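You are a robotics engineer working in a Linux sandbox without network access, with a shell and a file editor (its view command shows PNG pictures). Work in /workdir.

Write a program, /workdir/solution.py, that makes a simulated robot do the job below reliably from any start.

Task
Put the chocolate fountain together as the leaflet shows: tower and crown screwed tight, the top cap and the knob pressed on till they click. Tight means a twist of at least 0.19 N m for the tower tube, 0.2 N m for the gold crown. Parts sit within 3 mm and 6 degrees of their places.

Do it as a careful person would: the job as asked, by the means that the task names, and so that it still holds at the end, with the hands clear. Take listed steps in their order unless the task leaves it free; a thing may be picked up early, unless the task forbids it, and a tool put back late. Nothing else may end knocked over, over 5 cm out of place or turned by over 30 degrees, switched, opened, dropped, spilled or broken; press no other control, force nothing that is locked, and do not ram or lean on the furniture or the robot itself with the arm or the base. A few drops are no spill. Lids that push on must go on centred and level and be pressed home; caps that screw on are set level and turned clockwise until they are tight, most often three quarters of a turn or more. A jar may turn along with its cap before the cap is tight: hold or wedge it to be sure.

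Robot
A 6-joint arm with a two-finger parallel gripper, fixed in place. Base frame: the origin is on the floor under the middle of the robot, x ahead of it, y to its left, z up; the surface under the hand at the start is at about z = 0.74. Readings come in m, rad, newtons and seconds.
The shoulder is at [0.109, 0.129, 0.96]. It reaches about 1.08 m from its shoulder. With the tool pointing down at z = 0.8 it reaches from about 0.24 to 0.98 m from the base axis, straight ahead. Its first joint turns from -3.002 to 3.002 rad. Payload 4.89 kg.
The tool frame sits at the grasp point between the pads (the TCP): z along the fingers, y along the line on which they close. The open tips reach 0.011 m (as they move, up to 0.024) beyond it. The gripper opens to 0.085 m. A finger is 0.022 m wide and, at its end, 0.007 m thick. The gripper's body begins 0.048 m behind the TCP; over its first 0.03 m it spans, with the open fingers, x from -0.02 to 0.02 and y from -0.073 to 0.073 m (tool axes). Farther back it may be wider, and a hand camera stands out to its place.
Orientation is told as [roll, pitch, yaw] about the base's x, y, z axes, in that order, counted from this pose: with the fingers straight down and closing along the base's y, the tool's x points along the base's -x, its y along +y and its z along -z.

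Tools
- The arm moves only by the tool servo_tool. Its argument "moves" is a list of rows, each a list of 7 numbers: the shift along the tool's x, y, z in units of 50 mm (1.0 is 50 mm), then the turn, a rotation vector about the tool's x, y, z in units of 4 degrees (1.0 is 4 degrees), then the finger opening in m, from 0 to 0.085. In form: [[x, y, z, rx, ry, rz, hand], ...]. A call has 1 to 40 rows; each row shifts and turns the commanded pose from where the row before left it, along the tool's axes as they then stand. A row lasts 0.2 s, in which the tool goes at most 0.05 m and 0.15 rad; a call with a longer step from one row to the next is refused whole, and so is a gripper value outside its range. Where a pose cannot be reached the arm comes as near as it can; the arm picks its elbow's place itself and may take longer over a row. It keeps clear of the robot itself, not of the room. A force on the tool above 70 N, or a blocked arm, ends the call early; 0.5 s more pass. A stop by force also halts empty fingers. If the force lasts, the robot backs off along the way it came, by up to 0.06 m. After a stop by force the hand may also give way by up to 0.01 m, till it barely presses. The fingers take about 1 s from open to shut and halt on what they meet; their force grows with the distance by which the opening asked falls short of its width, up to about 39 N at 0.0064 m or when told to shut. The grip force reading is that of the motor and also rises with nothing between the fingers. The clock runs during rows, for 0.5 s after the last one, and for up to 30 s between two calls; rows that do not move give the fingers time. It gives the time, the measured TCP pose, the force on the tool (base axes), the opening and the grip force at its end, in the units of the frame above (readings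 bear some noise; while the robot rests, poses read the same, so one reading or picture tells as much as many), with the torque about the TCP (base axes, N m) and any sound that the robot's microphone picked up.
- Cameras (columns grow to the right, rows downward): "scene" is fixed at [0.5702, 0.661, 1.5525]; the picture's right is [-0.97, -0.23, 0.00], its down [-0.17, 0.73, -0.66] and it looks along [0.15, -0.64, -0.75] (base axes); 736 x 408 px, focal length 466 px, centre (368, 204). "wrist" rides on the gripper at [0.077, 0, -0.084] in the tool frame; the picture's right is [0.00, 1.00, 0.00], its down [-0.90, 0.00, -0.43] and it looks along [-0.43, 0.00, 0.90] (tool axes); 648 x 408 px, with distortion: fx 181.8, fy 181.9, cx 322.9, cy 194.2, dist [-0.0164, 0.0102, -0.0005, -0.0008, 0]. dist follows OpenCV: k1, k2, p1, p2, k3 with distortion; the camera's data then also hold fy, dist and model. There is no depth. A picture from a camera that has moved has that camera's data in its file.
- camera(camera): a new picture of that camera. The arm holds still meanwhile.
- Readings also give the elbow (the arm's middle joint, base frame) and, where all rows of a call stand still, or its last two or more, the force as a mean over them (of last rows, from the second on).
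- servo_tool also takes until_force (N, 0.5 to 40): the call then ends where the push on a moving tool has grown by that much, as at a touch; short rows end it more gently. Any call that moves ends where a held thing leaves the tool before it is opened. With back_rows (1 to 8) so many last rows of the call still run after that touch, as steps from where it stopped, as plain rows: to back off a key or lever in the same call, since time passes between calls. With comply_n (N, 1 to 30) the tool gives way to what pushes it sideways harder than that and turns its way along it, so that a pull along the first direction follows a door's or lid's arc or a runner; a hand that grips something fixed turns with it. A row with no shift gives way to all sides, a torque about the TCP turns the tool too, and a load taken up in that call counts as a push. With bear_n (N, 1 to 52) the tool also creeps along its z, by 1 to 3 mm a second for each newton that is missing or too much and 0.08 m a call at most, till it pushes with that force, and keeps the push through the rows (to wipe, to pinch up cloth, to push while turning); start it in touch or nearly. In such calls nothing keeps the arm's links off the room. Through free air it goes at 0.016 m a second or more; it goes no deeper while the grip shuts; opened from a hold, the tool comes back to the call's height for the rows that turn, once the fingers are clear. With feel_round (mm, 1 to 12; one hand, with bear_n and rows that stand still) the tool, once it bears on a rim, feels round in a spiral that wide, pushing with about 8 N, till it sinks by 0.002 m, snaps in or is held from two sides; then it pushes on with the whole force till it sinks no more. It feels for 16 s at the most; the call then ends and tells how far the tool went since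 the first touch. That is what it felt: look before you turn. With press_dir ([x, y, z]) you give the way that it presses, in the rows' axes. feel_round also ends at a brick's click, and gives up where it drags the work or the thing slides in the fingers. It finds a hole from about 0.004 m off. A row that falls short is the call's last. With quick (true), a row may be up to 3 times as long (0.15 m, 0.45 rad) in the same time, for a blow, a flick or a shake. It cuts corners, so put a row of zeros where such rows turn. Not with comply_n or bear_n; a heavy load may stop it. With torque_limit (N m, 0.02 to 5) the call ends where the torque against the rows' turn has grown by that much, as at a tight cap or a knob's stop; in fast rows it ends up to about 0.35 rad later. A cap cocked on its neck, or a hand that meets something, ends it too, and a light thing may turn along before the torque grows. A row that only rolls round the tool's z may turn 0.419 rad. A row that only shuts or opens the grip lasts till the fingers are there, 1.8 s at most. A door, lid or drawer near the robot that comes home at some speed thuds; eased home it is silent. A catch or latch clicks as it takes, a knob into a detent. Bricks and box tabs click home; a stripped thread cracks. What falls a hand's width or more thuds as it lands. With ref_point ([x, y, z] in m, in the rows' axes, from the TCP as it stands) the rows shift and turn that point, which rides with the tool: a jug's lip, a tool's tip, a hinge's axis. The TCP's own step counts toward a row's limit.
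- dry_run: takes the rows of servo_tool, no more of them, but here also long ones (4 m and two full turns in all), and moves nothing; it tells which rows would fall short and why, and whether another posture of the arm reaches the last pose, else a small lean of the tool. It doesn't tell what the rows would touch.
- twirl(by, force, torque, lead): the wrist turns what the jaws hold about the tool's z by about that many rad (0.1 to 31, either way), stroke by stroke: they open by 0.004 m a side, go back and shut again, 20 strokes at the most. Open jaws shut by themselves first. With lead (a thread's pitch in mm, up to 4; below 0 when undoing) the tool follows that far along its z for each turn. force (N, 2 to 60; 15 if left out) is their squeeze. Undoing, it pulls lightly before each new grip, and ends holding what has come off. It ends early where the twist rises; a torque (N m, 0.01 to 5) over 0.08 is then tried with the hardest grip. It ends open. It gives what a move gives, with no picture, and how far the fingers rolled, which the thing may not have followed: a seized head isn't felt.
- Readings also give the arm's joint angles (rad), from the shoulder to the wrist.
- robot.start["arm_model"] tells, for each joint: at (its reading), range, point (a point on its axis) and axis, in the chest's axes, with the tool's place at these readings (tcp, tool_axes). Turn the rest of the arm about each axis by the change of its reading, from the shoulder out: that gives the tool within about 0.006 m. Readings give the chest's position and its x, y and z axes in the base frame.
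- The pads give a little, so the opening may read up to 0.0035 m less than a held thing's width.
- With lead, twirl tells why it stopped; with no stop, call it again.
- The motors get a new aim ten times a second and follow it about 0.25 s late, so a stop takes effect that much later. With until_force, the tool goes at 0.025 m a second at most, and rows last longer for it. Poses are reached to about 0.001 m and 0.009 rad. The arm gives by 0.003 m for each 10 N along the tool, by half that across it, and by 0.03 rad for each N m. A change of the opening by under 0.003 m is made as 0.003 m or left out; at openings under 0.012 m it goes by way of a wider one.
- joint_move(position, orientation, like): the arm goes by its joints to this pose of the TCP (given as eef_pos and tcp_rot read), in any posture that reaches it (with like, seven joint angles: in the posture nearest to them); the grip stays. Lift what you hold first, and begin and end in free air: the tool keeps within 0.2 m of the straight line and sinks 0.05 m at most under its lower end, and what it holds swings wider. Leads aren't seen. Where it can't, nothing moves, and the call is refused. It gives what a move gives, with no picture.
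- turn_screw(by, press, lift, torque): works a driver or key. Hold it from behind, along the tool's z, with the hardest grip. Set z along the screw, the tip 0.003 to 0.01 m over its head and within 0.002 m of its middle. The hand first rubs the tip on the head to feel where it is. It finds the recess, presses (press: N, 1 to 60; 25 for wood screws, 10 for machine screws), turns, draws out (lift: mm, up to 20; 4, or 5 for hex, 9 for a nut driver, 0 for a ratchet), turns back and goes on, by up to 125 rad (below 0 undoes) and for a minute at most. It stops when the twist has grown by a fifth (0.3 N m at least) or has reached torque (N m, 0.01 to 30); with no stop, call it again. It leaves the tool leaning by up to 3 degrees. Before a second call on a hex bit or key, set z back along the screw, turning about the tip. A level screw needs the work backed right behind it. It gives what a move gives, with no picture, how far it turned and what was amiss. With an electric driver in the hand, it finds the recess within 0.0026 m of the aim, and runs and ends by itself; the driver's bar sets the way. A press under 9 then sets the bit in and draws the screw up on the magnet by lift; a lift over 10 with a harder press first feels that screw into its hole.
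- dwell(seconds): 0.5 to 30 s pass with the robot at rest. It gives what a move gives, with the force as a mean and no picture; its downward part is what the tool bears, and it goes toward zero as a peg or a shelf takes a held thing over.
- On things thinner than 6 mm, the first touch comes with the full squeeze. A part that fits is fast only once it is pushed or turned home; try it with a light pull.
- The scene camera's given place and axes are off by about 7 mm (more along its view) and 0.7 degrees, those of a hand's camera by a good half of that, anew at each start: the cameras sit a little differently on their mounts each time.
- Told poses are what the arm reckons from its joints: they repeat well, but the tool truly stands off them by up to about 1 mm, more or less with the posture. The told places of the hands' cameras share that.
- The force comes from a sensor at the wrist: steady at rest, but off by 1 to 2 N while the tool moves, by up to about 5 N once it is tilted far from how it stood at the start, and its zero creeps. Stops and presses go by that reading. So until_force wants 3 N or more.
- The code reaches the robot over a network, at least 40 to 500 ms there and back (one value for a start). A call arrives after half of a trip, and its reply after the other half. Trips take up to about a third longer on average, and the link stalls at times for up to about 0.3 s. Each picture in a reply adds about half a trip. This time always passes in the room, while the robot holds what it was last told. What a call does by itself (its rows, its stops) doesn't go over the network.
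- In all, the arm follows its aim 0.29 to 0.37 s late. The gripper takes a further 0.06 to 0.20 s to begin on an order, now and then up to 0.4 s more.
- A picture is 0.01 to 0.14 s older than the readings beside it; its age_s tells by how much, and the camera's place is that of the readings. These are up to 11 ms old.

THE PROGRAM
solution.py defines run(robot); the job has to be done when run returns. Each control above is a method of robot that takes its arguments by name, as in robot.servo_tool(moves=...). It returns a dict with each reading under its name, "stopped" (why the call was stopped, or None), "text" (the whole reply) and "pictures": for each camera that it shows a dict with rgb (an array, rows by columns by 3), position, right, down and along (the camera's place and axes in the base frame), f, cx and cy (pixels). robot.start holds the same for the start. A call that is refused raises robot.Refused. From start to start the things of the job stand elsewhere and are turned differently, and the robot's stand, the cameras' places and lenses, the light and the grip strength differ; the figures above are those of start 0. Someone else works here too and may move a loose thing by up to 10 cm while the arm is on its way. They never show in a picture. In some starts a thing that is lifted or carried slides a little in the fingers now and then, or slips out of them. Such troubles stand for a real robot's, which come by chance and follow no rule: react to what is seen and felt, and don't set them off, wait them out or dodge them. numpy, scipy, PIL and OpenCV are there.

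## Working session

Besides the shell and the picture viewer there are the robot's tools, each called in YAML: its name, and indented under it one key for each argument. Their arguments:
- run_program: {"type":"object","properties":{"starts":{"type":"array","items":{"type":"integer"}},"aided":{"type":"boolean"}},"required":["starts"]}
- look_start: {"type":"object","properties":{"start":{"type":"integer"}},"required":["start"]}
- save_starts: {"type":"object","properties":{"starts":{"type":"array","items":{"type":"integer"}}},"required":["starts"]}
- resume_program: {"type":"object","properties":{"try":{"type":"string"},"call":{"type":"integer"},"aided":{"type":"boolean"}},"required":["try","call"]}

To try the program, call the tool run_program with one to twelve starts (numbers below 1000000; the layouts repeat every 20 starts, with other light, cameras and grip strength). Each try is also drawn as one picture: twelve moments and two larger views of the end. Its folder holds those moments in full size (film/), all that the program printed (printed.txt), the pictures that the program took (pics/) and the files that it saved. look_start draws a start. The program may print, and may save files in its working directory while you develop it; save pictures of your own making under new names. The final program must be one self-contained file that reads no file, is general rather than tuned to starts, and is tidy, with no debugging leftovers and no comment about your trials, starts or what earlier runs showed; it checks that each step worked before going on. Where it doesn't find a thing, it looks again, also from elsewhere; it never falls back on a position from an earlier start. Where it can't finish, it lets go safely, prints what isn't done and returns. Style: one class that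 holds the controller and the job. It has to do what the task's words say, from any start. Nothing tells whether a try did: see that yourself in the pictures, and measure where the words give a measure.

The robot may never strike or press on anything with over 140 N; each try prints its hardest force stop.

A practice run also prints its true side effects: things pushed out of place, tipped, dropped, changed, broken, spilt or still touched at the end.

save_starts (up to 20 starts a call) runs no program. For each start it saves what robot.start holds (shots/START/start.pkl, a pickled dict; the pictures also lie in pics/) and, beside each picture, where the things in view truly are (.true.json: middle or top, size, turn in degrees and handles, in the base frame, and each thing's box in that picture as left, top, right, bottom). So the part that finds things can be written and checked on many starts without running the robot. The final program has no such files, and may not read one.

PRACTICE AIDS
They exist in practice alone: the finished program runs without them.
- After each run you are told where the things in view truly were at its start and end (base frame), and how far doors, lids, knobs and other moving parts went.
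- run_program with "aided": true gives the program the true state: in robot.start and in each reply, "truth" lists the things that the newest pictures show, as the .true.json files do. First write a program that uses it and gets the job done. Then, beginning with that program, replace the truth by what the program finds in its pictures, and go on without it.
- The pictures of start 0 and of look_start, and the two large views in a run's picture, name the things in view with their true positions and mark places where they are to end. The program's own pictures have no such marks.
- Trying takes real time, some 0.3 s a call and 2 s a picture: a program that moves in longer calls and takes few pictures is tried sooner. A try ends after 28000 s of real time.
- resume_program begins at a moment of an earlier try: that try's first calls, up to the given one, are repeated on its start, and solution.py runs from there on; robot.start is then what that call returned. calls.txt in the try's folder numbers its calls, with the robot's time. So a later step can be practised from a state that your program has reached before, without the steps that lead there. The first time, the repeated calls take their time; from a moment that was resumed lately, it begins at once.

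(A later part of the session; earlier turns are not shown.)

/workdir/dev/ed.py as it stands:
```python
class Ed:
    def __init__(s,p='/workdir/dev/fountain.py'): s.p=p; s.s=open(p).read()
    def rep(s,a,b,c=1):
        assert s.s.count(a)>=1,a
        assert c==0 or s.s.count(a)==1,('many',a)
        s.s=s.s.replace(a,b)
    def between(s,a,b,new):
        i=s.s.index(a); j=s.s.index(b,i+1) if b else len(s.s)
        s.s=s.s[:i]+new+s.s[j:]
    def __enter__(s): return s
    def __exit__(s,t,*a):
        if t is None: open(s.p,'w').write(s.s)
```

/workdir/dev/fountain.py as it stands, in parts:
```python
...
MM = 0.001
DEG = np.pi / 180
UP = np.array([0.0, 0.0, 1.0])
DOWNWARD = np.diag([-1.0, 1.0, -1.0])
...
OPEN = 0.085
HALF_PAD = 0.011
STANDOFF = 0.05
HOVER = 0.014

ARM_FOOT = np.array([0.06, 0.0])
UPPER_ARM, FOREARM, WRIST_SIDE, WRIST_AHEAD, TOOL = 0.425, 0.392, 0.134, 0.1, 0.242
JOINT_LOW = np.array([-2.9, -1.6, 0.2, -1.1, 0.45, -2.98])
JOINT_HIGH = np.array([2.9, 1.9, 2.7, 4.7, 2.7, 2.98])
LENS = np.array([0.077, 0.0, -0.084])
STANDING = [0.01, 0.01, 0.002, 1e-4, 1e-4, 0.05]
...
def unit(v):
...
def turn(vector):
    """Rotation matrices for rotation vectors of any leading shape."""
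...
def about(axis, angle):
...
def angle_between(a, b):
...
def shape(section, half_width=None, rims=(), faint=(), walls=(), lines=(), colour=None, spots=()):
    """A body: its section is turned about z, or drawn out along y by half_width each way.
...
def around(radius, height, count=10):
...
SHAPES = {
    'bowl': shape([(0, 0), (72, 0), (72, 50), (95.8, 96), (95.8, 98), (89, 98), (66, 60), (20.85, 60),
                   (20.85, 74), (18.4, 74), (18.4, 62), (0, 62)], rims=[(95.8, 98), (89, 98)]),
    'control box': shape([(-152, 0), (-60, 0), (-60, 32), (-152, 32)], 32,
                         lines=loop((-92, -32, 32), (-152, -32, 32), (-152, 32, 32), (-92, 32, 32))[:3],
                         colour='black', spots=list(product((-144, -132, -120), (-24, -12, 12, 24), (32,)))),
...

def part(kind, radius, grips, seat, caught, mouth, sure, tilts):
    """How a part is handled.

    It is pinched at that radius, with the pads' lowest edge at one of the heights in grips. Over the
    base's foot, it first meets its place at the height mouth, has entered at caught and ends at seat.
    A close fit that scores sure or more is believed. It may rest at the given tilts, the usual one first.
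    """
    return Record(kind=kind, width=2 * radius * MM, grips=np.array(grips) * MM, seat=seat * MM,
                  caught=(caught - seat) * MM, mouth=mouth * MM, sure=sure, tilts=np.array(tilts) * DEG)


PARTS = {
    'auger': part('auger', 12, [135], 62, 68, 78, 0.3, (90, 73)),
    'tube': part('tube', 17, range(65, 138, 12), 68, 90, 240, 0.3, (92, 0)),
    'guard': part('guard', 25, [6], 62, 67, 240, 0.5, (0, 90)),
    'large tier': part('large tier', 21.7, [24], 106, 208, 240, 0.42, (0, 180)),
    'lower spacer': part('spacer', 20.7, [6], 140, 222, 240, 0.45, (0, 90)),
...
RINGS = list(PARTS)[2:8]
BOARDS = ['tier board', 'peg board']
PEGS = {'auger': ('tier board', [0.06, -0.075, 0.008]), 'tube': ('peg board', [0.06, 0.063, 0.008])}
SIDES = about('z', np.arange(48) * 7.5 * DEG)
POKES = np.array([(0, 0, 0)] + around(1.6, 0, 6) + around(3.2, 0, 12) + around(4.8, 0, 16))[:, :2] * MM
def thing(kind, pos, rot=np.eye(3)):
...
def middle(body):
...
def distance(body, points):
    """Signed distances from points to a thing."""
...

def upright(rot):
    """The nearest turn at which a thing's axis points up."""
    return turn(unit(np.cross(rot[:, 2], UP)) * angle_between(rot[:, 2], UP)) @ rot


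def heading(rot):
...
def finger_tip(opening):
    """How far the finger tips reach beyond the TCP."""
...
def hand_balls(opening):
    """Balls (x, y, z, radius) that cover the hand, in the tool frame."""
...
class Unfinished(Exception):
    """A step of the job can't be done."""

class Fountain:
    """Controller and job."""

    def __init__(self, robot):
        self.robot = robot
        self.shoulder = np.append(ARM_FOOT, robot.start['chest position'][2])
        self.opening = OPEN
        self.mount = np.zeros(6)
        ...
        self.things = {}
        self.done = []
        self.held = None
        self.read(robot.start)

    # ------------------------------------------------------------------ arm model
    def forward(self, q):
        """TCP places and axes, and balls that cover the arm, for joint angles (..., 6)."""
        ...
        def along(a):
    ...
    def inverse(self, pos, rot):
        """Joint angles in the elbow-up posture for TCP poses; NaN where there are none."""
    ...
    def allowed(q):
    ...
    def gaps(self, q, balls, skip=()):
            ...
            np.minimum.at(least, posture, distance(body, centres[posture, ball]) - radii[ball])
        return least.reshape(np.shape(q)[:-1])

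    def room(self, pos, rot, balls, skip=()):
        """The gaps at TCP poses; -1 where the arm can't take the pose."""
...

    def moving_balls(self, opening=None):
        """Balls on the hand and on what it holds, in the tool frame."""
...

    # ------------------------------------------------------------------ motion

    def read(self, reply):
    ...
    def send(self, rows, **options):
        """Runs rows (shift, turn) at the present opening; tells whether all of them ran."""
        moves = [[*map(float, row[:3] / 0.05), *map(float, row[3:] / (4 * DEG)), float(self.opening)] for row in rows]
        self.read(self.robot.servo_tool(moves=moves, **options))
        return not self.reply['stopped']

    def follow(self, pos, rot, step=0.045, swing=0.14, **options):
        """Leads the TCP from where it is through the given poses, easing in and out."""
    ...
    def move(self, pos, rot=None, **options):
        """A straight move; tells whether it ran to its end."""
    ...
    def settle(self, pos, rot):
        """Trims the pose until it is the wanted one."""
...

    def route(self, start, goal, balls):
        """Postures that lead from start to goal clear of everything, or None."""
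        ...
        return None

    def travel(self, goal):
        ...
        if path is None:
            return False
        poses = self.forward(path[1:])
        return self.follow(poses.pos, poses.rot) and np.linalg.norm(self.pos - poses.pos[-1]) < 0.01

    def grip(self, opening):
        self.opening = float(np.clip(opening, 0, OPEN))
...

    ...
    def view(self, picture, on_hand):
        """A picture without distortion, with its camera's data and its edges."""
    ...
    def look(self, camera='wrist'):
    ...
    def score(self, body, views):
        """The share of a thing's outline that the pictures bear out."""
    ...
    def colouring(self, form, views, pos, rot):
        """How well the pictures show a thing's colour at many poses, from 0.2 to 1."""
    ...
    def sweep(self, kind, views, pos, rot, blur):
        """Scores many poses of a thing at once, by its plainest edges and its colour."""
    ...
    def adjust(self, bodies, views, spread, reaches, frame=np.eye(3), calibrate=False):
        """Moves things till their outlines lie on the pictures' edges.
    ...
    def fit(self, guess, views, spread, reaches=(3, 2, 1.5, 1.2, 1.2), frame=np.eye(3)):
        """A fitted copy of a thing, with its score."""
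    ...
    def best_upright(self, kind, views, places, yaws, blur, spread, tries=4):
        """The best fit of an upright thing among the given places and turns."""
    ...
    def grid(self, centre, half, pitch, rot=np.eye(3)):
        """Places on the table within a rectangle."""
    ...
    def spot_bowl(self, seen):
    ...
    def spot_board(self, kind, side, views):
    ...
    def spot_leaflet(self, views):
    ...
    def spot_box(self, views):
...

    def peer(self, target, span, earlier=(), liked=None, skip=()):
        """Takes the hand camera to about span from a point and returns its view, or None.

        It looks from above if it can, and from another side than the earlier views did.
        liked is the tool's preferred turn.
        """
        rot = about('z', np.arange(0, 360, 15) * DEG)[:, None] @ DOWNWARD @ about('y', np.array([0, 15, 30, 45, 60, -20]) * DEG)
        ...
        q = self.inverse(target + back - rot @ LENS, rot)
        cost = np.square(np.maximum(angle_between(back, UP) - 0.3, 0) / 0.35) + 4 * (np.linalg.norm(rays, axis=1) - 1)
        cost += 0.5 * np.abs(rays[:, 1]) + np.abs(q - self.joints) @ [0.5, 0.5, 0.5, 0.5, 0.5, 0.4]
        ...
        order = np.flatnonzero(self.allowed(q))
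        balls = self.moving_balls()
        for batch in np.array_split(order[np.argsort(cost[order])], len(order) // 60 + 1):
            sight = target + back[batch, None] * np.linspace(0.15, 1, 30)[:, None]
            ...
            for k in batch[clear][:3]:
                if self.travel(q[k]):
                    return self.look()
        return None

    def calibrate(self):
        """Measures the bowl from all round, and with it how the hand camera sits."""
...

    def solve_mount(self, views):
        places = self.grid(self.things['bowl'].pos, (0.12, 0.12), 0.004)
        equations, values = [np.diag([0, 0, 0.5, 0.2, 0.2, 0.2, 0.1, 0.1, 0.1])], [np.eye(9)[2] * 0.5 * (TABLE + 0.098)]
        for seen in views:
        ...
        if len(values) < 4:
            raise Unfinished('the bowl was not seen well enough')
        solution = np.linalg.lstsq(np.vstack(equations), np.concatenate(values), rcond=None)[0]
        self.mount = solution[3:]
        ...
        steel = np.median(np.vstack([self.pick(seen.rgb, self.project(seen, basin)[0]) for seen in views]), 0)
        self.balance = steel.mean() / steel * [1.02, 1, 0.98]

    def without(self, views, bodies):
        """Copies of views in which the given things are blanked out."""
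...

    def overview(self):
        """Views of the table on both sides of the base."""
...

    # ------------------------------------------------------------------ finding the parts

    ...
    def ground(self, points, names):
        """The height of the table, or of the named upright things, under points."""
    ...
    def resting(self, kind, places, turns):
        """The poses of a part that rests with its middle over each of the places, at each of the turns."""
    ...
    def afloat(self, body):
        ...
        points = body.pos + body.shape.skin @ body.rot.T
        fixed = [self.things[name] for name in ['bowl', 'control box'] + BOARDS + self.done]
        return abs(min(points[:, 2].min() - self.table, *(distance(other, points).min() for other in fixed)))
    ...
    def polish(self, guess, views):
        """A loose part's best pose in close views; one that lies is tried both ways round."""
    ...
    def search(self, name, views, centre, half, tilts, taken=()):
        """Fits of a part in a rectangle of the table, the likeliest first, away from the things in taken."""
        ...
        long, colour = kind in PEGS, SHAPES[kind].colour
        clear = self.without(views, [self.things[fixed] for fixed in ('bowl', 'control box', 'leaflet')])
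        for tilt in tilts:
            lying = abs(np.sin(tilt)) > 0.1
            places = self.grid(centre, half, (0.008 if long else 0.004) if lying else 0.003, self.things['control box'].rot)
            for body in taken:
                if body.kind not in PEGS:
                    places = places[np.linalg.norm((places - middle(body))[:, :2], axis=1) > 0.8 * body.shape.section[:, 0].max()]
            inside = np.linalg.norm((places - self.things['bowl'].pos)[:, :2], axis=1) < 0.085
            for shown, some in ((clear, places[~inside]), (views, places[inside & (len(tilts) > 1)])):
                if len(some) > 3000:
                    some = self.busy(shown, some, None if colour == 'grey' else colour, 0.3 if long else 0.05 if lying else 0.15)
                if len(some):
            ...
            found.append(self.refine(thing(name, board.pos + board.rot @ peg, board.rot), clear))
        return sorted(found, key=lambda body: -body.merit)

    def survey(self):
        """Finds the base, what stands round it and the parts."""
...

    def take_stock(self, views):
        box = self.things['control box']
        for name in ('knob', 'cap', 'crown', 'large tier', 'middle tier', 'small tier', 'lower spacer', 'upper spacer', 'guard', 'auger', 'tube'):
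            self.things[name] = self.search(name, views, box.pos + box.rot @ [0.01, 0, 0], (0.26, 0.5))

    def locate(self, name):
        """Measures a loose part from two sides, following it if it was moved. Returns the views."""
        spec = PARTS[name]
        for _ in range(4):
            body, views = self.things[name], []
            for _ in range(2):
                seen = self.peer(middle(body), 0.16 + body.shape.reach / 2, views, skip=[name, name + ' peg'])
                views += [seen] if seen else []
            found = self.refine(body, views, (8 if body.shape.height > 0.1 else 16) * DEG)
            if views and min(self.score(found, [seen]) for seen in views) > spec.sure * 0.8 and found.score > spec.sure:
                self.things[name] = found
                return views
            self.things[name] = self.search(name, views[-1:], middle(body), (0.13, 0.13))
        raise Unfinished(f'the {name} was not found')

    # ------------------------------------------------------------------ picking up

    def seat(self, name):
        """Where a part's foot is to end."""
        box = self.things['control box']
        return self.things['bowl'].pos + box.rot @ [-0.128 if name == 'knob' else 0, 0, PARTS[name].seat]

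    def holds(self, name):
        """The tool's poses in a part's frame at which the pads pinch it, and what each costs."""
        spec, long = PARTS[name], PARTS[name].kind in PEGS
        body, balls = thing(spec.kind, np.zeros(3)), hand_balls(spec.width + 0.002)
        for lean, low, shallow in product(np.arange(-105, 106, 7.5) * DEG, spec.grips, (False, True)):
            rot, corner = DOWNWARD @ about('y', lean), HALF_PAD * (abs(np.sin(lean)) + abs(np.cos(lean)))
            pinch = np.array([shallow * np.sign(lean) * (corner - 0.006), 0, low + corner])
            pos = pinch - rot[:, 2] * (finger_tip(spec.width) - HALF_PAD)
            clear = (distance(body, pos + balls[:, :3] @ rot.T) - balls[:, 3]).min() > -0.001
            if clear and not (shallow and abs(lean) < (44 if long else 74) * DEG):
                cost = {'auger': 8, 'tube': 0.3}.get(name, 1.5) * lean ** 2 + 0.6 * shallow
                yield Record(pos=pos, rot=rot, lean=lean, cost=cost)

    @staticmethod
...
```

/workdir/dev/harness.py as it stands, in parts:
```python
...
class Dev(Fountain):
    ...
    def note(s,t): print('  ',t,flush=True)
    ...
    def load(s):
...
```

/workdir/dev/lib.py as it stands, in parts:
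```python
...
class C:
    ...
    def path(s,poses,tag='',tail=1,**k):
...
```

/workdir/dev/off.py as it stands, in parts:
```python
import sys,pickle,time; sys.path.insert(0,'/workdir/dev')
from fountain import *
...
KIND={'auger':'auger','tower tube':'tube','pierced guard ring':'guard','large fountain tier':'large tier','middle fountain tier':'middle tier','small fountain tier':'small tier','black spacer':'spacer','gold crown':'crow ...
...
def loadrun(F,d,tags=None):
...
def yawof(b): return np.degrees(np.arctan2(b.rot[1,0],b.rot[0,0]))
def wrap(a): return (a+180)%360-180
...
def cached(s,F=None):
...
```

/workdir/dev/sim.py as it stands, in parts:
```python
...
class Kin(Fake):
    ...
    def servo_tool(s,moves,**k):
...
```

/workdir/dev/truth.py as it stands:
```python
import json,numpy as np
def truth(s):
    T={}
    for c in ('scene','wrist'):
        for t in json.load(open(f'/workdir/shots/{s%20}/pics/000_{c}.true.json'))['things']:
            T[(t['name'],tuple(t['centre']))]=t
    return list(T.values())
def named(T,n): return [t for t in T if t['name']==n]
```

```bash
cd /workdir && cat > /tmp/t36.py <<'EOF'
import sys; sys.path.insert(0,'/workdir/dev')
from off import *
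for d in sorted(glob.glob('/workdir/runs/0[12]*')):
    s=int(d.split('start')[1]); T0=truth(s); seen=set(); held=set(); out=[]
    for f in sorted(glob.glob(d+'/v*.pkl')):
        D=pickle.load(open(f,'rb'))
        if D.get('held'): held.add(D['held'][0])
        for t in D.get('truth') or []:
            if KIND.get(t['name']) in held or t['name'] in seen or not named(T0,t['name']): continue
            e=min(np.linalg.norm(np.subtract(t['centre'],u['centre'])) for u in named(T0,t['name']))
            if e>0.012: seen.add(t['name']); out.append('%s %.0fmm t=%.0f %s tilt %d'%(t['name'],e*1e3,D.get('time',0),D['tag'][:22],t['tilt']))
    if out: print(d[-12:],out)
EOF
python3 /tmp/t36.py | cut -c1-250
```

```text
/014_start13 ['white top cap 54mm t=48 close knob 0.125 -0.84 tilt 0']
s/015_start3 ['pierced guard ring 30mm t=98 close guard 0.721 -0.0 tilt 0']
s/015_start5 ['pierced guard ring 34mm t=95 close guard 0.612 -0.5 tilt 0']
/017_start12 ['fountain base 36mm t=1104 after tilt 0']
s/019_start4 ['middle fountain tier 53mm t=422 locate middle tier tilt 2']
/020_start10 ['large fountain tier 99mm t=208 pick large tier tilt 0']
/024_start14 ['white top cap 51mm t=256 scene tilt 0', 'red knob 27mm t=256 scene tilt 0']
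/024_start17 ['black spacer 44mm t=232 locate lower spacer tilt 0']
s/024_start3 ['gold crown 17mm t=139 locate middle tier tilt 0', 'white top cap 17mm t=139 locate middle tier tilt 0', 'red knob 31mm t=139 locate middle tier tilt 0']
s/024_start6 ['white top cap 1521mm t=61 scene tilt 0', 'small fountain tier 32mm t=197 locate small tier tilt 0']
```

```bash
cd /workdir && cat > /tmp/t37.py <<'EOF'
import sys; sys.path.insert(0,'/workdir/dev')
from off import *
R={}
for d in sorted(glob.glob('/workdir/runs/019*')+glob.glob('/workdir/runs/020*')):
    s=int(d.split('start')[1]); F=cached(s%20)
    for v in loadrun(F,d,('placed',)):
        name=v.tag[7:]; k=PARTS[name].kind; F.things={k_:thing(*b) for k_,b in v.D['things'].items()}
        z0=PARTS[name].seat-{'tube':.006,'crown':.006,'cap':.002,'knob':.002}.get(name,0)
        p=F.seat(name); p[2]=F.things['bowl'].pos[2]+z0
        dz=np.arange(-10,60,1.)*MM
        S=np.array([F.score(thing(k,p+z*UP),[v]) for z in dz]); near=np.abs(dz)<0.0035
        b=F.fit(thing(k,p+dz[near][S[near].argmax()]*UP),[v],[0.001,0.001,0.002,1e-3,1e-3,1e-3],(2,1.5,1.2))
        far=dz>0.0055; c=F.fit(thing(k,p+dz[far][S[far].argmax()]*UP),[v],[0.001,0.001,0.002,1e-3,1e-3,1e-3],(2,1.5,1.2))
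        R.setdefault(name,[]).append('%.0f/%.0f'%(b.score*100,c.score*100)+('(%.0f)'%((b.pos[2]-p[2])*1e3) if abs(b.pos[2]-p[2])>0.0025 else ''))
for n,l in R.items(): print(n,' '.join(l))
EOF
python3 /tmp/t37.py
```

```text
auger -2/-3 38/39 27/25 54/47 37/36 54/43(3) 40/35 33/34 39/38(4) 35/36(3) 41/34 58/44(3) 34/37(4) 23/21(3) 22/16 22/23 28/25(3) 20/13
tube 68/57 67/52 67/52 52/43 68/49 64/46 66/57 65/53 68/59 67/55 66/50 64/56 61/48
guard 27/23 19/9 20/22 27/25(3) 25/30 28/26 36/33 21/11 18/24 42/39 22/5 34/33 24/26
large tier 25/33 30/35 24/33 37/45 31/42 55/53 37/37 31/34 43/45 49/49 43/45 34/29 43/42
lower spacer 32/30 37/58 41/64 36/61(4) 40/65 33/28 39/39(3) 41/51 47/68 48/68(4) 43/62 31/54 42/62(3)
middle tier 36/33 72/72(4) 41/42 41/41(3) 58/54 71/73(3) 39/33 38/32 47/47 73/72(3) 39/31 36/25 76/76(3)
upper spacer 45/49 32/38 34/34 32/44 45/49 55/55 42/44 24/32 33/32 36/46 66/67(3) 43/40 37/49(4)
small tier 64/58 54/42 59/58 55/48 64/53 43/54 60/57 58/44 64/48 56/50 49/49 57/46 62/64
crown 79/80 77/76 76/75 74/74 80/81 71/69 72/72 72/74 72/72 75/78 76/77 77/77 76/76
cap 55/49 40/33 -0/23(3) 65/62 61/60 60/56 56/54 48/42 59/59 65/60 44/42 41/24 63/61
knob 78/77 77/77 76/56 80/79(3) 81/80 56/58 72/50 69/61 81/81 81/81 77/62 81/81
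```

```bash
cd /workdir && cat > /tmp/t38.py <<'EOF'
import sys; sys.path.insert(0,'/workdir/dev')
from off import *
F=cached(11)
for n in list(PARTS)[:7]: F.things[n]=thing(PARTS[n].kind,F.seat(n)-(0.006*UP if n in('tube','crown') else 0))
b=F.things['small tier']; box=F.things['tier board']; print((b.pos-box.pos)@box.rot, b.rot[:,2], F.things['leaflet'].pos,yawof(F.things['leaflet']))
r=unit(np.append(b.pos[:2]-ARM_FOOT,0)); balls=hand_balls(0.055)
S=about('z',np.arange(0,360,3)*DEG)
for shift in (0,0.005,0.01,0.02,0.03,0.04):
    best=(-1,)
    for lean in np.arange(15,80,5)*DEG:
        rot=DOWNWARD@about('y',lean); corner=HALF_PAD*(np.sin(lean)+np.cos(lean))
        pinch=np.array([corner-0.006,0,0.024+corner]); pos=pinch-rot[:,2]*(finger_tip(0.0434)-HALF_PAD)
        P=b.pos-shift*r+b.rot@S@pos; R=b.rot@S@rot
        g=F.room(P,R,balls,['small tier']); k=g.argmax()
        if g[k]>best[0]: best=(round(g[k],4),round(lean/DEG),F.inverse(P[k],R[k]).round(2))
    print(shift,best)
for s in range(20):
    F=cached(s); print(s,[(n,round(np.linalg.norm(middle(F.things[n])[:2]-ARM_FOOT),2)) for n in PARTS if np.linalg.norm(middle(F.things[n])[:2]-ARM_FOOT)>0.9],round(np.linalg.norm(F.things['bowl'].pos[:2]-ARM_FOOT),2),round(wrap(yawof(F.things['control box'])-np.degrees(np.arctan2(*(F.things['bowl'].pos[1::-1]-ARM_FOOT[::-1]))))))
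EOF
python3 /tmp/t38.py | sed 's/np.float64//g'
```

```text
[-0.12713503  0.02583907  0.00616058] [1.49638847e-01 7.65956840e-04 9.88740425e-01] [ 0.62649209 -0.24600074  0.74322126] -176.09658136132433
0 ((-0.026), 70, array([-0.88,  1.52,  0.41,  2.62,  0.66,  2.41]))
0.005 ((-0.024), 70, array([-0.89,  1.52,  0.39,  2.54,  0.62,  2.34]))
0.01 ((-0.0213), 70, array([-0.89,  1.5 ,  0.45,  2.57,  0.62,  2.34]))
0.02 ((-0.0159), 70, array([-0.9 ,  1.47,  0.49,  2.51,  0.58,  2.25]))
0.03 ((-0.0109), 70, array([-0.91,  1.45,  0.52,  2.43,  0.55,  2.16]))
0.04 ((-0.0061), 30, array([-0.68,  1.26,  0.59,  2.25,  1.58,  2.96]))
0 [] 0.75 3
1 [('middle tier', (0.9))] 0.74 23
2 [('tube', (0.92)), ('middle tier', (0.93)), ('knob', (0.91))] 0.76 23
3 [] 0.72 12
4 [('tube', (0.95)), ('middle tier', (0.99))] 0.76 23
5 [('middle tier', (0.94))] 0.77 10
6 [] 0.75 6
7 [] 0.73 15
8 [] 0.69 4
9 [] 0.67 8
10 [] 0.68 14
11 [('guard', (0.92)), ('small tier', (1.03))] 0.83 -161
12 [('knob', (0.92))] 0.72 5
13 [('tube', (0.9)), ('middle tier', (0.99))] 0.81 13
14 [('middle tier', (0.95))] 0.8 14
15 [('tube', (0.93)), ('middle tier', (0.98)), ('knob', (0.92))] 0.8 14
16 [('middle tier', (0.97))] 0.75 19
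17 [('knob', (0.92))] 0.71 10
18 [] 0.66 12
19 [('tube', (0.94)), ('middle tier', (0.96))] 0.82 10
```

```bash
cd /workdir && PYTHONPATH=dev python3 - <<'EOF'
from ed import Ed
with Ed() as e:
    e.between("def part(kind","BOARDS = ",'''def part(kind, grips, seat, caught, mouth, sure, tilts):
    """How a part is handled.

    Each of its grips gives the radius that is pinched, the height of the pads' lowest edge and a cost.
    Over the base's foot, it first meets its place at the height mouth, has entered at caught and ends at
    seat. A close fit that scores sure or more is believed. It may rest at the given tilts, the usual one first.
    """
    return Record(kind=kind, grips=np.array(grips) * [MM, MM, 1], seat=seat * MM, caught=(caught - seat) * MM,
                  mouth=mouth * MM, sure=sure, tilts=np.array(tilts) * DEG)


TUBE_GRIPS = [(17, low, 0) for low in range(137, 64, -12)] + [(17, 149, 0.5), (17, 26, 1), (17, 4, 1)]
PARTS = {
    'auger': part('auger', [(12, 135, 0), (12, 100, 1), (12, 60, 1), (12, 20, 1)], 62, 68, 78, 0.28, (90, 73)),
    'tube': part('tube', TUBE_GRIPS, 68, 90, 240, 0.3, (92, 0)),
    'guard': part('guard', [(25, 6, 0), (25, 15, 1)], 62, 67, 240, 0.45, (0, 90)),
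    'large tier': part('large tier', [(21.7, 24, 0)], 106, 208, 240, 0.42, (0, 180)),
    'lower spacer': part('spacer', [(20.7, 6, 0), (20.7, 12, 1)], 140, 222, 240, 0.42, (0, 90)),
    'middle tier': part('middle tier', [(21.7, 24, 0)], 148, 208, 240, 0.42, (0, 180)),
    'upper spacer': part('spacer', [(20.7, 6, 0), (20.7, 12, 1)], 182, 222, 240, 0.42, (0, 90)),
    'small tier': part('small tier', [(21.7, 24, 0)], 190, 208, 240, 0.42, (0, 180)),
    'crown': part('crown', [(25.9, 11, 0), (25.9, 18, 1)], 230, 234, 240, 0.42, (0, 75, 180)),
    'cap': part('cap', [(7.6, 12, 0), (7.6, 17, 1), (18.2, -3, 1)], 246, 253, 250, 0.38, (0, 120)),
    'knob': part('knob', [(13.8, 5, 0), (13.8, 10, 1)], 33, 37, 46, 0.38, (0, 88, 180)),
}
RINGS = list(PARTS)[2:8]
SCREWED = ('tube', 'crown')
PRESSED = ('cap', 'knob')
BASE = ['bowl', 'control box']
''')
    e.rep('''class Fountain:
    """Controller''','''class Slipped(Exception):
    """The held part has left the fingers."""


class Fountain:
    """Controller''')
    e.rep("        self.done = []\n","        self.done = []\n        self.mishaps = []\n        self.slack = 0.0\n")
    e.rep("        return least.reshape(np.shape(q)[:-1])","        return least.reshape(np.shape(q)[:-1]) + self.slack")
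    e.between("    def moving_balls(self","    # ------------------------------------------------------------------ motion",'''    def moving_balls(self):
        """Balls on the hand and on what it holds, in the tool frame."""
        if not self.held:
            return hand_balls(self.opening)
        points = self.held.pos + self.held.shape.skin @ self.held.rot.T
        return np.vstack([hand_balls(self.width), np.c_[points, np.full(len(points), 0.002)]])

''')
    e.rep("""        self.read(self.robot.servo_tool(moves=moves, **options))
        return not""","""        self.read(self.robot.servo_tool(moves=moves, **options))
        if self.held and (self.width < 0.006 or 'left the tool' in str(self.reply['stopped'])):
            raise Slipped
        return not""")
    e.between("    def route(self","    def grip(self",'''    def detours(self, start, goal):
        """Chains of postures from start to goal: those over the top, the shortest first, and some wilder ones."""
        def raised(q):
            pose = self.forward(q)
            straight = self.inverse(pose.pos + np.outer([0.04, 0.1, 0.18], UP), np.tile(pose.rot, (3, 1, 1)))
            swung = [q + size * np.array(way) for size in (0.08, 0.18, 0.32, 0.5)
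                     for way in ((0, -1, 0, -1, 0, 0), (0, -1.5, 0.65, -0.85, 0, 0))]
            return [q, *straight[self.allowed(straight)], *swung]

        chains = [[start, a, b, goal] for a, b in product(raised(start), raised(goal))]
        chains += [[start, via, via, goal] for share in (0.3, 0.5, 0.7) for via in raised(start + share * (goal - start))]
        chains = np.array(chains)
        lengths = np.linalg.norm(np.diff(self.forward(chains).pos, axis=1), axis=2).sum(1)
        lengths += 0.05 * np.abs(np.diff(chains, axis=1)).sum((1, 2))
        noise = np.random.default_rng(0).normal(size=chains.shape) * np.outer([0, 1, 1, 0], [0.15, 0.1, 0.15, 0.3, 0.3, 0.5])
        return chains[np.argsort(lengths)], chains + noise

    def route(self, start, goal, balls):
        """Postures that lead from start to goal clear of everything, or None."""
        plain, wild = self.detours(start, goal)
        ends = self.gaps(np.array([start, goal]), balls)
        for margin, growth, chains in ((0.03, 0.15, plain), (0.012, 0.1, plain), (0.008, 0.04, np.vstack([plain, wild]))):
            for chain in chains:
                legs = [np.linspace(a, b, 1 + int(np.ceil(np.abs(b - a) @ [50, 45, 35, 16, 16, 8])))[1:]
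                        for a, b in zip(chain, chain[1:])]
                path = np.vstack([start] + legs)
                if len(path) < 2 or not self.allowed(chain[1:] if self.allowed(start) else chain[2:]).all():
                    continue
                way = np.linalg.norm(self.forward(path).pos[:, None] - self.forward(path[[0, -1]]).pos, axis=2)
                needed = np.minimum(margin, (ends - 0.002 + growth * way).min(1))
                if (self.gaps(path[::4], balls) >= needed[::4]).all() and (self.gaps(path, balls) >= needed).all():
                    return path
        return None

    def travel(self, goal, opening=None):
        """Goes to a posture round all that is in the way; tells whether it got there.

        Empty fingers take the given opening, on the way if there is room for that.
        """
        balls = self.moving_balls()
        if opening is not None and self.gaps(self.joints, hand_balls(opening)) > 0.005:
            self.opening = opening
            balls = np.vstack([balls, hand_balls(opening)]) if self.gaps(goal, balls) > 0.01 else hand_balls(opening)
        if np.abs(goal - self.joints).max() > 0.01:
            path = self.route(self.joints, goal, balls)
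            if path is None:
                return False
            poses = self.forward(path[1:])
            arrived = self.follow(poses.pos, poses.rot, step=0.03 if self.held else 0.045)
            if not arrived or np.linalg.norm(self.pos - poses.pos[-1]) > 0.01:
                return False
        if opening is not None and abs(self.width - opening) > 0.003:
            self.grip(opening)
        return True

''')
    e.rep("""    def peer(self, target, span, earlier=(), liked=None, skip=()):
        \"\"\"Takes the hand camera to about span from a point and returns its view, or None.

        It looks from above if it can, and from another side than the earlier views did.
        liked is the tool's preferred turn.
""","""    def peer(self, target, span, earlier=(), liked=None, skip=(), slant=0.0):
        \"\"\"Takes the hand camera to about span from a point and returns its view, or None.

        It looks at about that slant from the vertical if it can, and from another side than the
        earlier views did. liked is the tool's preferred turn. The things in skip may be in the line of sight.
""")
    e.rep("np.maximum(angle_between(back, UP) - 0.3, 0) / 0.35)","np.maximum(np.abs(angle_between(back, UP) - slant) - (0.1 if slant else 0.3), 0) / 0.35)")
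    e.rep("""        balls = self.moving_balls()
        for batch in np.array_split""","""        balls, failures = self.moving_balls() if self.held else hand_balls(OPEN), 0
        for batch in np.array_split""")
    e.rep("""                if self.travel(q[k]):
                    return self.look()
        return None
""","""                if self.travel(q[k], None if self.held else OPEN):
                    return self.look()
                failures += 1
            if failures > 8:
                break
        return None
""")
    e.rep("for name in ['bowl', 'control box'] + BOARDS + self.done]","for name in BASE + BOARDS + self.done]")
    e.rep("for fixed in ('bowl', 'control box', 'leaflet')])","for fixed in BASE + ['leaflet']])")
    e.rep("""(0.008 if long else 0.004) if lying else 0.003, self""","""(0.008 if kind == 'tube' else 0.004) if lying else 0.003, self""")
    e.rep("0.3 if long else 0.05 if lying else 0.15)","0.3 if kind == 'tube' else 0.06 if lying else 0.15)")
    e.rep("""            for body in taken:
                if body.kind not in PEGS:
                    places = places[np.linalg.norm((places - middle(body))[:, :2], axis=1) > 0.8 * body.shape.section[:, 0].max()]
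""","""            places = places[vacant(places, taken)]
""")
    e.rep("""        return sorted(found, key=lambda body: -body.merit)
""","""        return sorted((body for body in found if vacant(middle(body), taken)), key=lambda body: -body.merit)
""")
    e.rep("""def upright(rot):""","""def vacant(places, bodies):
    \"\"\"Whether places lie outside the footprints of the short ones among some things.\"\"\"
    free = np.ones(np.shape(places)[:-1], bool)
    for body in bodies:
        if body.kind not in PEGS:
            free &= np.linalg.norm((places - middle(body))[..., :2], axis=-1) > 0.8 * body.shape.section[:, 0].max()
    return free


def upright(rot):""")
    e.between("    def survey(self)",None,open('/dev/null').read()+'''    def take_stock(self, views):
        """Gives each part its likeliest place, the clearest part first."""
        box, best, taken = self.things['control box'], dict.fromkeys(PARTS), []
        while best:
            for name, body in best.items():
                if not body or not vacant(middle(body), taken):
                    best[name] = self.search(name, views, box.pos, WORK_AREA, PARTS[name].tilts[:1], taken)[0]
            name = max(best, key=lambda name: best[name].merit)
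            self.things[name] = best.pop(name)
            taken.append(self.things[name])

    def survey(self):
        """Finds the base, what stands round it and the parts."""
        views = self.find_base()
        bowl, leaflet = self.things['bowl'], self.things['leaflet']
        self.table = bowl.pos[2]
        box = self.things['control box'] = self.spot_box(views)
        views += self.overview()
        places, yaws = self.grid(leaflet.pos, (0.04, 0.04), 0.008), heading(leaflet.rot) + np.arange(-6, 7, 2) * DEG
        self.things['leaflet'] = self.best_upright('leaflet', views, places[:, None], yaws, 2, [0.03, 0.03, 0.002, 0.005, 0.005, 0.1], 2)
        clear = self.without(views, [bowl, self.things['leaflet']])
        boards = [self.spot_board(kind, side, clear) for kind, side in zip(BOARDS, (1, -1))]
        self.adjust([bowl, *boards], views, STANDING, (2, 1.5, 1.2, 1.2, 1.2), calibrate=True)
        self.table = bowl.pos[2]
        box.pos = bowl.pos.copy()
        for board in boards:
            board.pos[2] = self.table
            self.things[board.kind] = board
        for name, (board, peg) in PEGS.items():
            self.things[name + ' peg'] = thing('peg', self.things[board].pos + self.things[board].rot @ peg)
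        self.take_stock(views)
        self.floor = self.table

    def others(self, name):
        """The loose parts, but for the named one, that were seen clearly where they are thought to be."""
        return [self.things[other] for other in PARTS if other != name and other not in self.done
                and getattr(self.things[other], 'merit', 0) > 0.8 * PARTS[other].sure]

    def inspect(self, name, guess):
        """Looks at a place from two sides. Returns the part's best fit there, which keeps the views."""
        views, self.things[name] = [], guess
        for _ in range(2):
            seen = self.peer(middle(guess), 0.16 + guess.shape.reach / 2, views, skip=[name, name + ' peg'] + self.done)
            views += [seen] if seen else []
        fits = [guess] + self.search(name, views, middle(guess), (0.018, 0.018), PARTS[name].tilts, self.others(name))[:1]
        body = max((self.polish(body, views) for body in fits), key=lambda body: body.merit)
        body.views = views
        colour = self.colouring(body.shape, views, body.pos[None], body.rot[None])[0]
        weakest = min((self.score(body, [seen]) for seen in views), default=0)
        body.trust = min(body.score, weakest / 0.7) * min(colour / 0.55, 1) / PARTS[name].sure
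        return body

    def locate(self, name):
        """Measures a loose part, looking round for it if it isn't where it was."""
        last, box = self.things[name], self.things['control box']
        fits, tried = [self.inspect(name, last)], []
        for stage in range(3):
            if fits[-1].trust >= 1:
                break
            if stage == 0:
                views, centre, half = fits[0].views, middle(last), (0.13, 0.13)
            else:
                views, centre, half = self.overview(wide=stage > 1), box.pos, np.add(WORK_AREA, 0.06 * stage)
            for guess in self.search(name, views, centre, half, PARTS[name].tilts, self.others(name))[:6]:
                fresh = all(np.linalg.norm(middle(guess) - place) > 0.015 for place in tried)
                if fresh and guess.merit > 0.4 * PARTS[name].sure and len(tried) < 2 * stage + 2 and fits[-1].trust < 1:
                    tried.append(middle(guess))
                    fits.append(self.inspect(name, guess))
        body = self.things[name] = max(fits, key=lambda body: body.trust)
        if body.trust < 0.7:
            raise Unfinished(f'the {name} was not found')

    # ------------------------------------------------------------------ choosing a grasp

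    def seat(self, name):
        """Where a part's foot is to be put."""
        box = self.things['control box']
        return self.things['bowl'].pos + box.rot @ [-KNOB_OFFSET if name == 'knob' else 0, 0, PARTS[name].seat]

    def threaded(self, name):
        """Whether a part stands on its place or over it."""
        body = self.things[name]
        return np.linalg.norm((body.pos - self.seat(name))[:2]) < 0.005 and body.rot[2, 2] > 0.95

    def holds(self, name, awkward):
        """The tool's poses in a part's frame at which the pads pinch it, and what each costs."""
        spec = PARTS[name]
        body, long = thing(spec.kind, np.zeros(3)), spec.kind in PEGS
        for radius, low, price in spec.grips:
            balls = hand_balls(2 * radius + 0.002)
            for lean, shift in product(np.arange(-105, 106, 7.5) * DEG, (0, 1, -1)):
                rot, corner = DOWNWARD @ about('y', lean), HALF_PAD * (abs(np.sin(lean)) + abs(np.cos(lean)))
                shallow = shift * lean > (44 if long else 74) * DEG
                cost = price + (0.6 if shallow else abs(shift))
                pos = np.array([shift * (corner - 0.006), 0, low + corner]) - rot[:, 2] * (finger_tip(2 * radius) - HALF_PAD)
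                if (cost < 1 or awkward) and (distance(body, pos + balls[:, :3] @ rot.T) - balls[:, 3]).min() > -0.001:
                    cost += {'auger': 8, 'tube': 0.3}.get(name, 1.5) * lean ** 2
                    yield Record(pos=pos, rot=rot, lean=lean, width=2 * radius, cost=cost)

    @staticmethod
    def strain(q, gaps, wanted):
        """A cost for postures that are near the arm's limits or near other things."""
        excess = [(0.7 - q[..., 2]) / 0.4, (np.abs(q[..., 5]) - 2.6) / 0.3, (np.abs(q[..., 4] - np.pi / 2) - 0.7) / 0.3,
                  1.7 * (1 - gaps / wanted)]
        return np.square(np.maximum(excess, 0)).sum(0)

    def way_out(self, name):
        """The shift that takes a part off where it lies without pushing anything."""
        body, spec = self.things[name], PARTS[name]
        if self.threaded(name):
            return (self.table + spec.mouth + HOVER - body.pos[2]) * UP
        ways = np.array([UP] + sum((around(np.sin(a * DEG), np.cos(a * DEG), 12) for a in (25, 45, 65)), []))
        steps, points = np.array([0.1, 0.2, 0.4, 0.7, 1]) * STANDOFF, body.pos + body.shape.skin @ body.rot.T
        cost = 0.002 * angle_between(ways, UP)
        for other, obstacle in self.things.items():
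            if other not in (name, name + ' peg'):
                wanted = np.minimum(distance(obstacle, points).min() + 0.2 * steps, 0.1 * steps)
                later = distance(obstacle, points + ways[:, None, None] * steps[:, None, None]).min(2)
                cost += np.maximum(wanted - later, 0).max(1)
        return STANDOFF * ways[cost.argmin() if body.rot[2, 2] < 0.95 or name not in PEGS else 0]

    def picks(self, name, holds):
        """All ways to take hold of a part and lift it."""
        body, skip, lift, found = self.things[name], [name, name + ' peg'], self.way_out(name), []
        turned = body.rot @ SIDES
        for width in sorted({hold.width for hold in holds}):
            some = [hold for hold in holds if hold.width == width]
            pos = np.concatenate([body.pos + turned @ hold.pos for hold in some])
            rot = np.concatenate([turned @ hold.rot for hold in some])
            left, least = np.arange(len(pos)), np.ones(len(pos))
            for share in (0, 0.5, 1):
                least[left] = np.minimum(least[left], self.room(pos[left] + share * lift, rot[left], hand_balls(width), skip) + 0.002)
                left = left[least[left] > 0.003]
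            pos, rot, q = pos[left], rot[left], self.inverse(pos[left], rot[left])
            way_in = pos - np.array([0, 0.3, 0.6, 1])[:, None, None] * STANDOFF * rot[..., 2]
            openings, costs = width + np.array([0.026, 0.016, 0.009]), []
            for opening, price in zip(openings, (0, 0.4, 1.2)):
                gaps = np.minimum(least[left], self.room(way_in, rot, hand_balls(opening), skip).min(0))
                costs.append(np.where(gaps > 0.002, price + self.strain(q, gaps, 0.01), np.inf))
            costs += 0.1 * np.abs(q - self.joints).sum(1)
            for place, axes in self.mishaps:
                alike = np.abs(rot[..., 1] @ axes[:, 1]) ** 8 * np.maximum(rot[..., 2] @ axes[:, 2], 0) ** 8
                costs += 4 * alike * np.exp(-np.square((pos - place) / 0.02).sum(1))
            for k, posture, cost in zip(left, q, costs.T):
                hold, side = some[k // len(SIDES)], k % len(SIDES)
                if np.isfinite(cost.min()):
                    found.append(Record(hold=hold, side=side, posture=posture, opening=openings[cost.argmin()], lift=lift,
                                        cost=cost.min() + hold.cost))
        return sorted(found, key=lambda pick: pick.cost)

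    def placings(self, name, hold):
        """For each side from which a part held that way can be put on: the posture above, the fall and the cost."""
        spec, frame = PARTS[name], self.things['control box'].rot
        rises, balls = np.linspace(spec.mouth + HOVER - spec.seat, 0, 14), hand_balls(hold.width + 0.008)
        pos, rot = self.seat(name) + frame @ SIDES @ hold.pos, frame @ SIDES @ hold.rot
        path = pos + rises[:, None, None] * UP
        gaps = np.minimum.accumulate(self.room(path, rot, balls, [name]), 0)
        needed = 0.0015 if hold.width < 0.045 and name != 'tube' else 0.004
        lowest = np.maximum((gaps > needed).sum(0) - 1, 0)
        falls, q = rises[lowest], self.inverse(path[0], rot)
        retreat = self.room(path[lowest, np.arange(len(SIDES))] - STANDOFF * rot[..., 2], rot, balls, [name])
        cost = self.strain(q, np.minimum(gaps[0], retreat), 0.012) + np.square(falls / 0.055) + (name == 'tube') * falls / 0.008
        longest = max(spec.mouth - spec.seat - 0.03, 0) if name in RINGS else 0.06 if name == 'tube' else 0
        return q, falls, np.where((gaps[0] > needed) & (retreat > needed) & (falls <= longest), cost, np.inf)

    def rests(self, name):
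        """Poses at free spots of the table in which a part may be set down, and what each costs."""
        spec, box = PARTS[name], self.things['control box']
        form, places = SHAPES[spec.kind], self.grid(box.pos, (0.12, 0.42), 0.015, box.rot)
        heights = self.ground(places[:, None] + np.array(around(form.section[:, 0].max() + 0.005, 0)), BOARDS)
        places = np.c_[places[:, :2], heights.max(1)][np.ptp(heights, axis=1) < 0.002]
        obstacles = [body for other, body in self.things.items() if other != name and other not in BOARDS]
        room = np.min([distance(body, places + height * UP) for body in obstacles for height in (0.01, 0.08)], 0)
        merit, spots = np.minimum(room, 0.1) - 0.1 * np.linalg.norm(places - self.shoulder, axis=1), []
        for _ in range(6):
            spots.append(places[merit.argmax()])
            merit[np.linalg.norm(places - spots[-1], axis=1) < 0.06] = -1
        tilts = [(0, 0)] + ([(way * 90, 4) for way in (-1, 1)] if name in PEGS else [(way * 50, 1) for way in (-1, 1)] if name == 'cap' else [])
        turns = np.concatenate([SIDES[::3] @ about('y', tilt * DEG) for tilt, _ in tilts])
        costs = np.tile(np.repeat([cost for _, cost in tilts], len(SIDES[::3])), len(spots))
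        pos, rot = self.resting(spec.kind, np.array(spots), turns)
        points = pos[:, None] + form.skin @ rot.transpose(0, 2, 1)
        clear = np.min([distance(body, points).min(1) for body in obstacles], 0) > 0.015
        return Record(pos=pos[clear], rot=rot[clear], costs=costs[clear])

    def parkings(self, name, hold, rests):
        """For each of the rests: the posture above it with a part held that way, no fall, and the cost."""
        pos, rot = rests.pos + rests.rot @ hold.pos, rests.rot @ hold.rot
        path = np.array([pos + STANDOFF * UP, pos, pos - STANDOFF * rot[..., 2]])
        gaps, q = self.room(path, rot, hand_balls(hold.width + 0.011), [name]).min(0), self.inverse(path[0], rot)
        return q, np.zeros(len(q)), np.where(gaps > 0.002, rests.costs + self.strain(q, gaps, 0.012), np.inf)

    def destination(self, name, pick, rests=None):
        """The best way to put a part on, or down on one of the rests, after that pick; None if there is none."""
        hold = pick.hold
        if not hasattr(hold, 'options'):
            hold.options = self.parkings(name, hold, rests) if rests else self.placings(name, hold)
        postures, falls, costs = hold.options
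        costs = costs + 0.1 * np.nan_to_num(np.abs(postures - pick.posture).sum(1))
        if name == 'auger' and not rests:
            costs[(np.arange(len(SIDES)) - pick.side) % (len(SIDES) // 4) > 0] = np.inf
        if not np.isfinite(costs).any():
            return None
        best = costs.argmin()
        return Record(**{**vars(pick), 'cost': pick.cost + costs[best]}, above=postures[best], fall=falls[best], parks=bool(rests))

    def plans(self, name):
        """Ways to pick a part up and put it on, cheapest first; failing that, to set it down where it is easier to take."""
        for self.slack, awkward, parks in ((0, False, False), (0, True, False), (0, True, True), (0.004, True, False),
                                           (0.004, True, True), (0.008, True, False)):
            holds = list(self.holds(name, awkward))
            if parks and not any(np.isfinite(self.placings(name, hold)[2]).any() for hold in holds):
                continue
            rests, found = self.rests(name) if parks else None, []
            for pick in self.picks(name, holds):
                if len(found) > 20 and pick.cost > min(plan.cost for plan in found):
                    break
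                found += filter(None, [self.destination(name, pick, rests)])
            if found:
                return sorted(found, key=lambda plan: plan.cost)
        raise Unfinished(f'the {name} is out of reach')

    # ------------------------------------------------------------------ taking and leaving

    def pick_up(self, name):
        """Takes a part that has just been measured. Returns the plan, or None if the part isn't in the hand."""
        def pose():
            turned = self.things[name].rot @ SIDES[plan.side]
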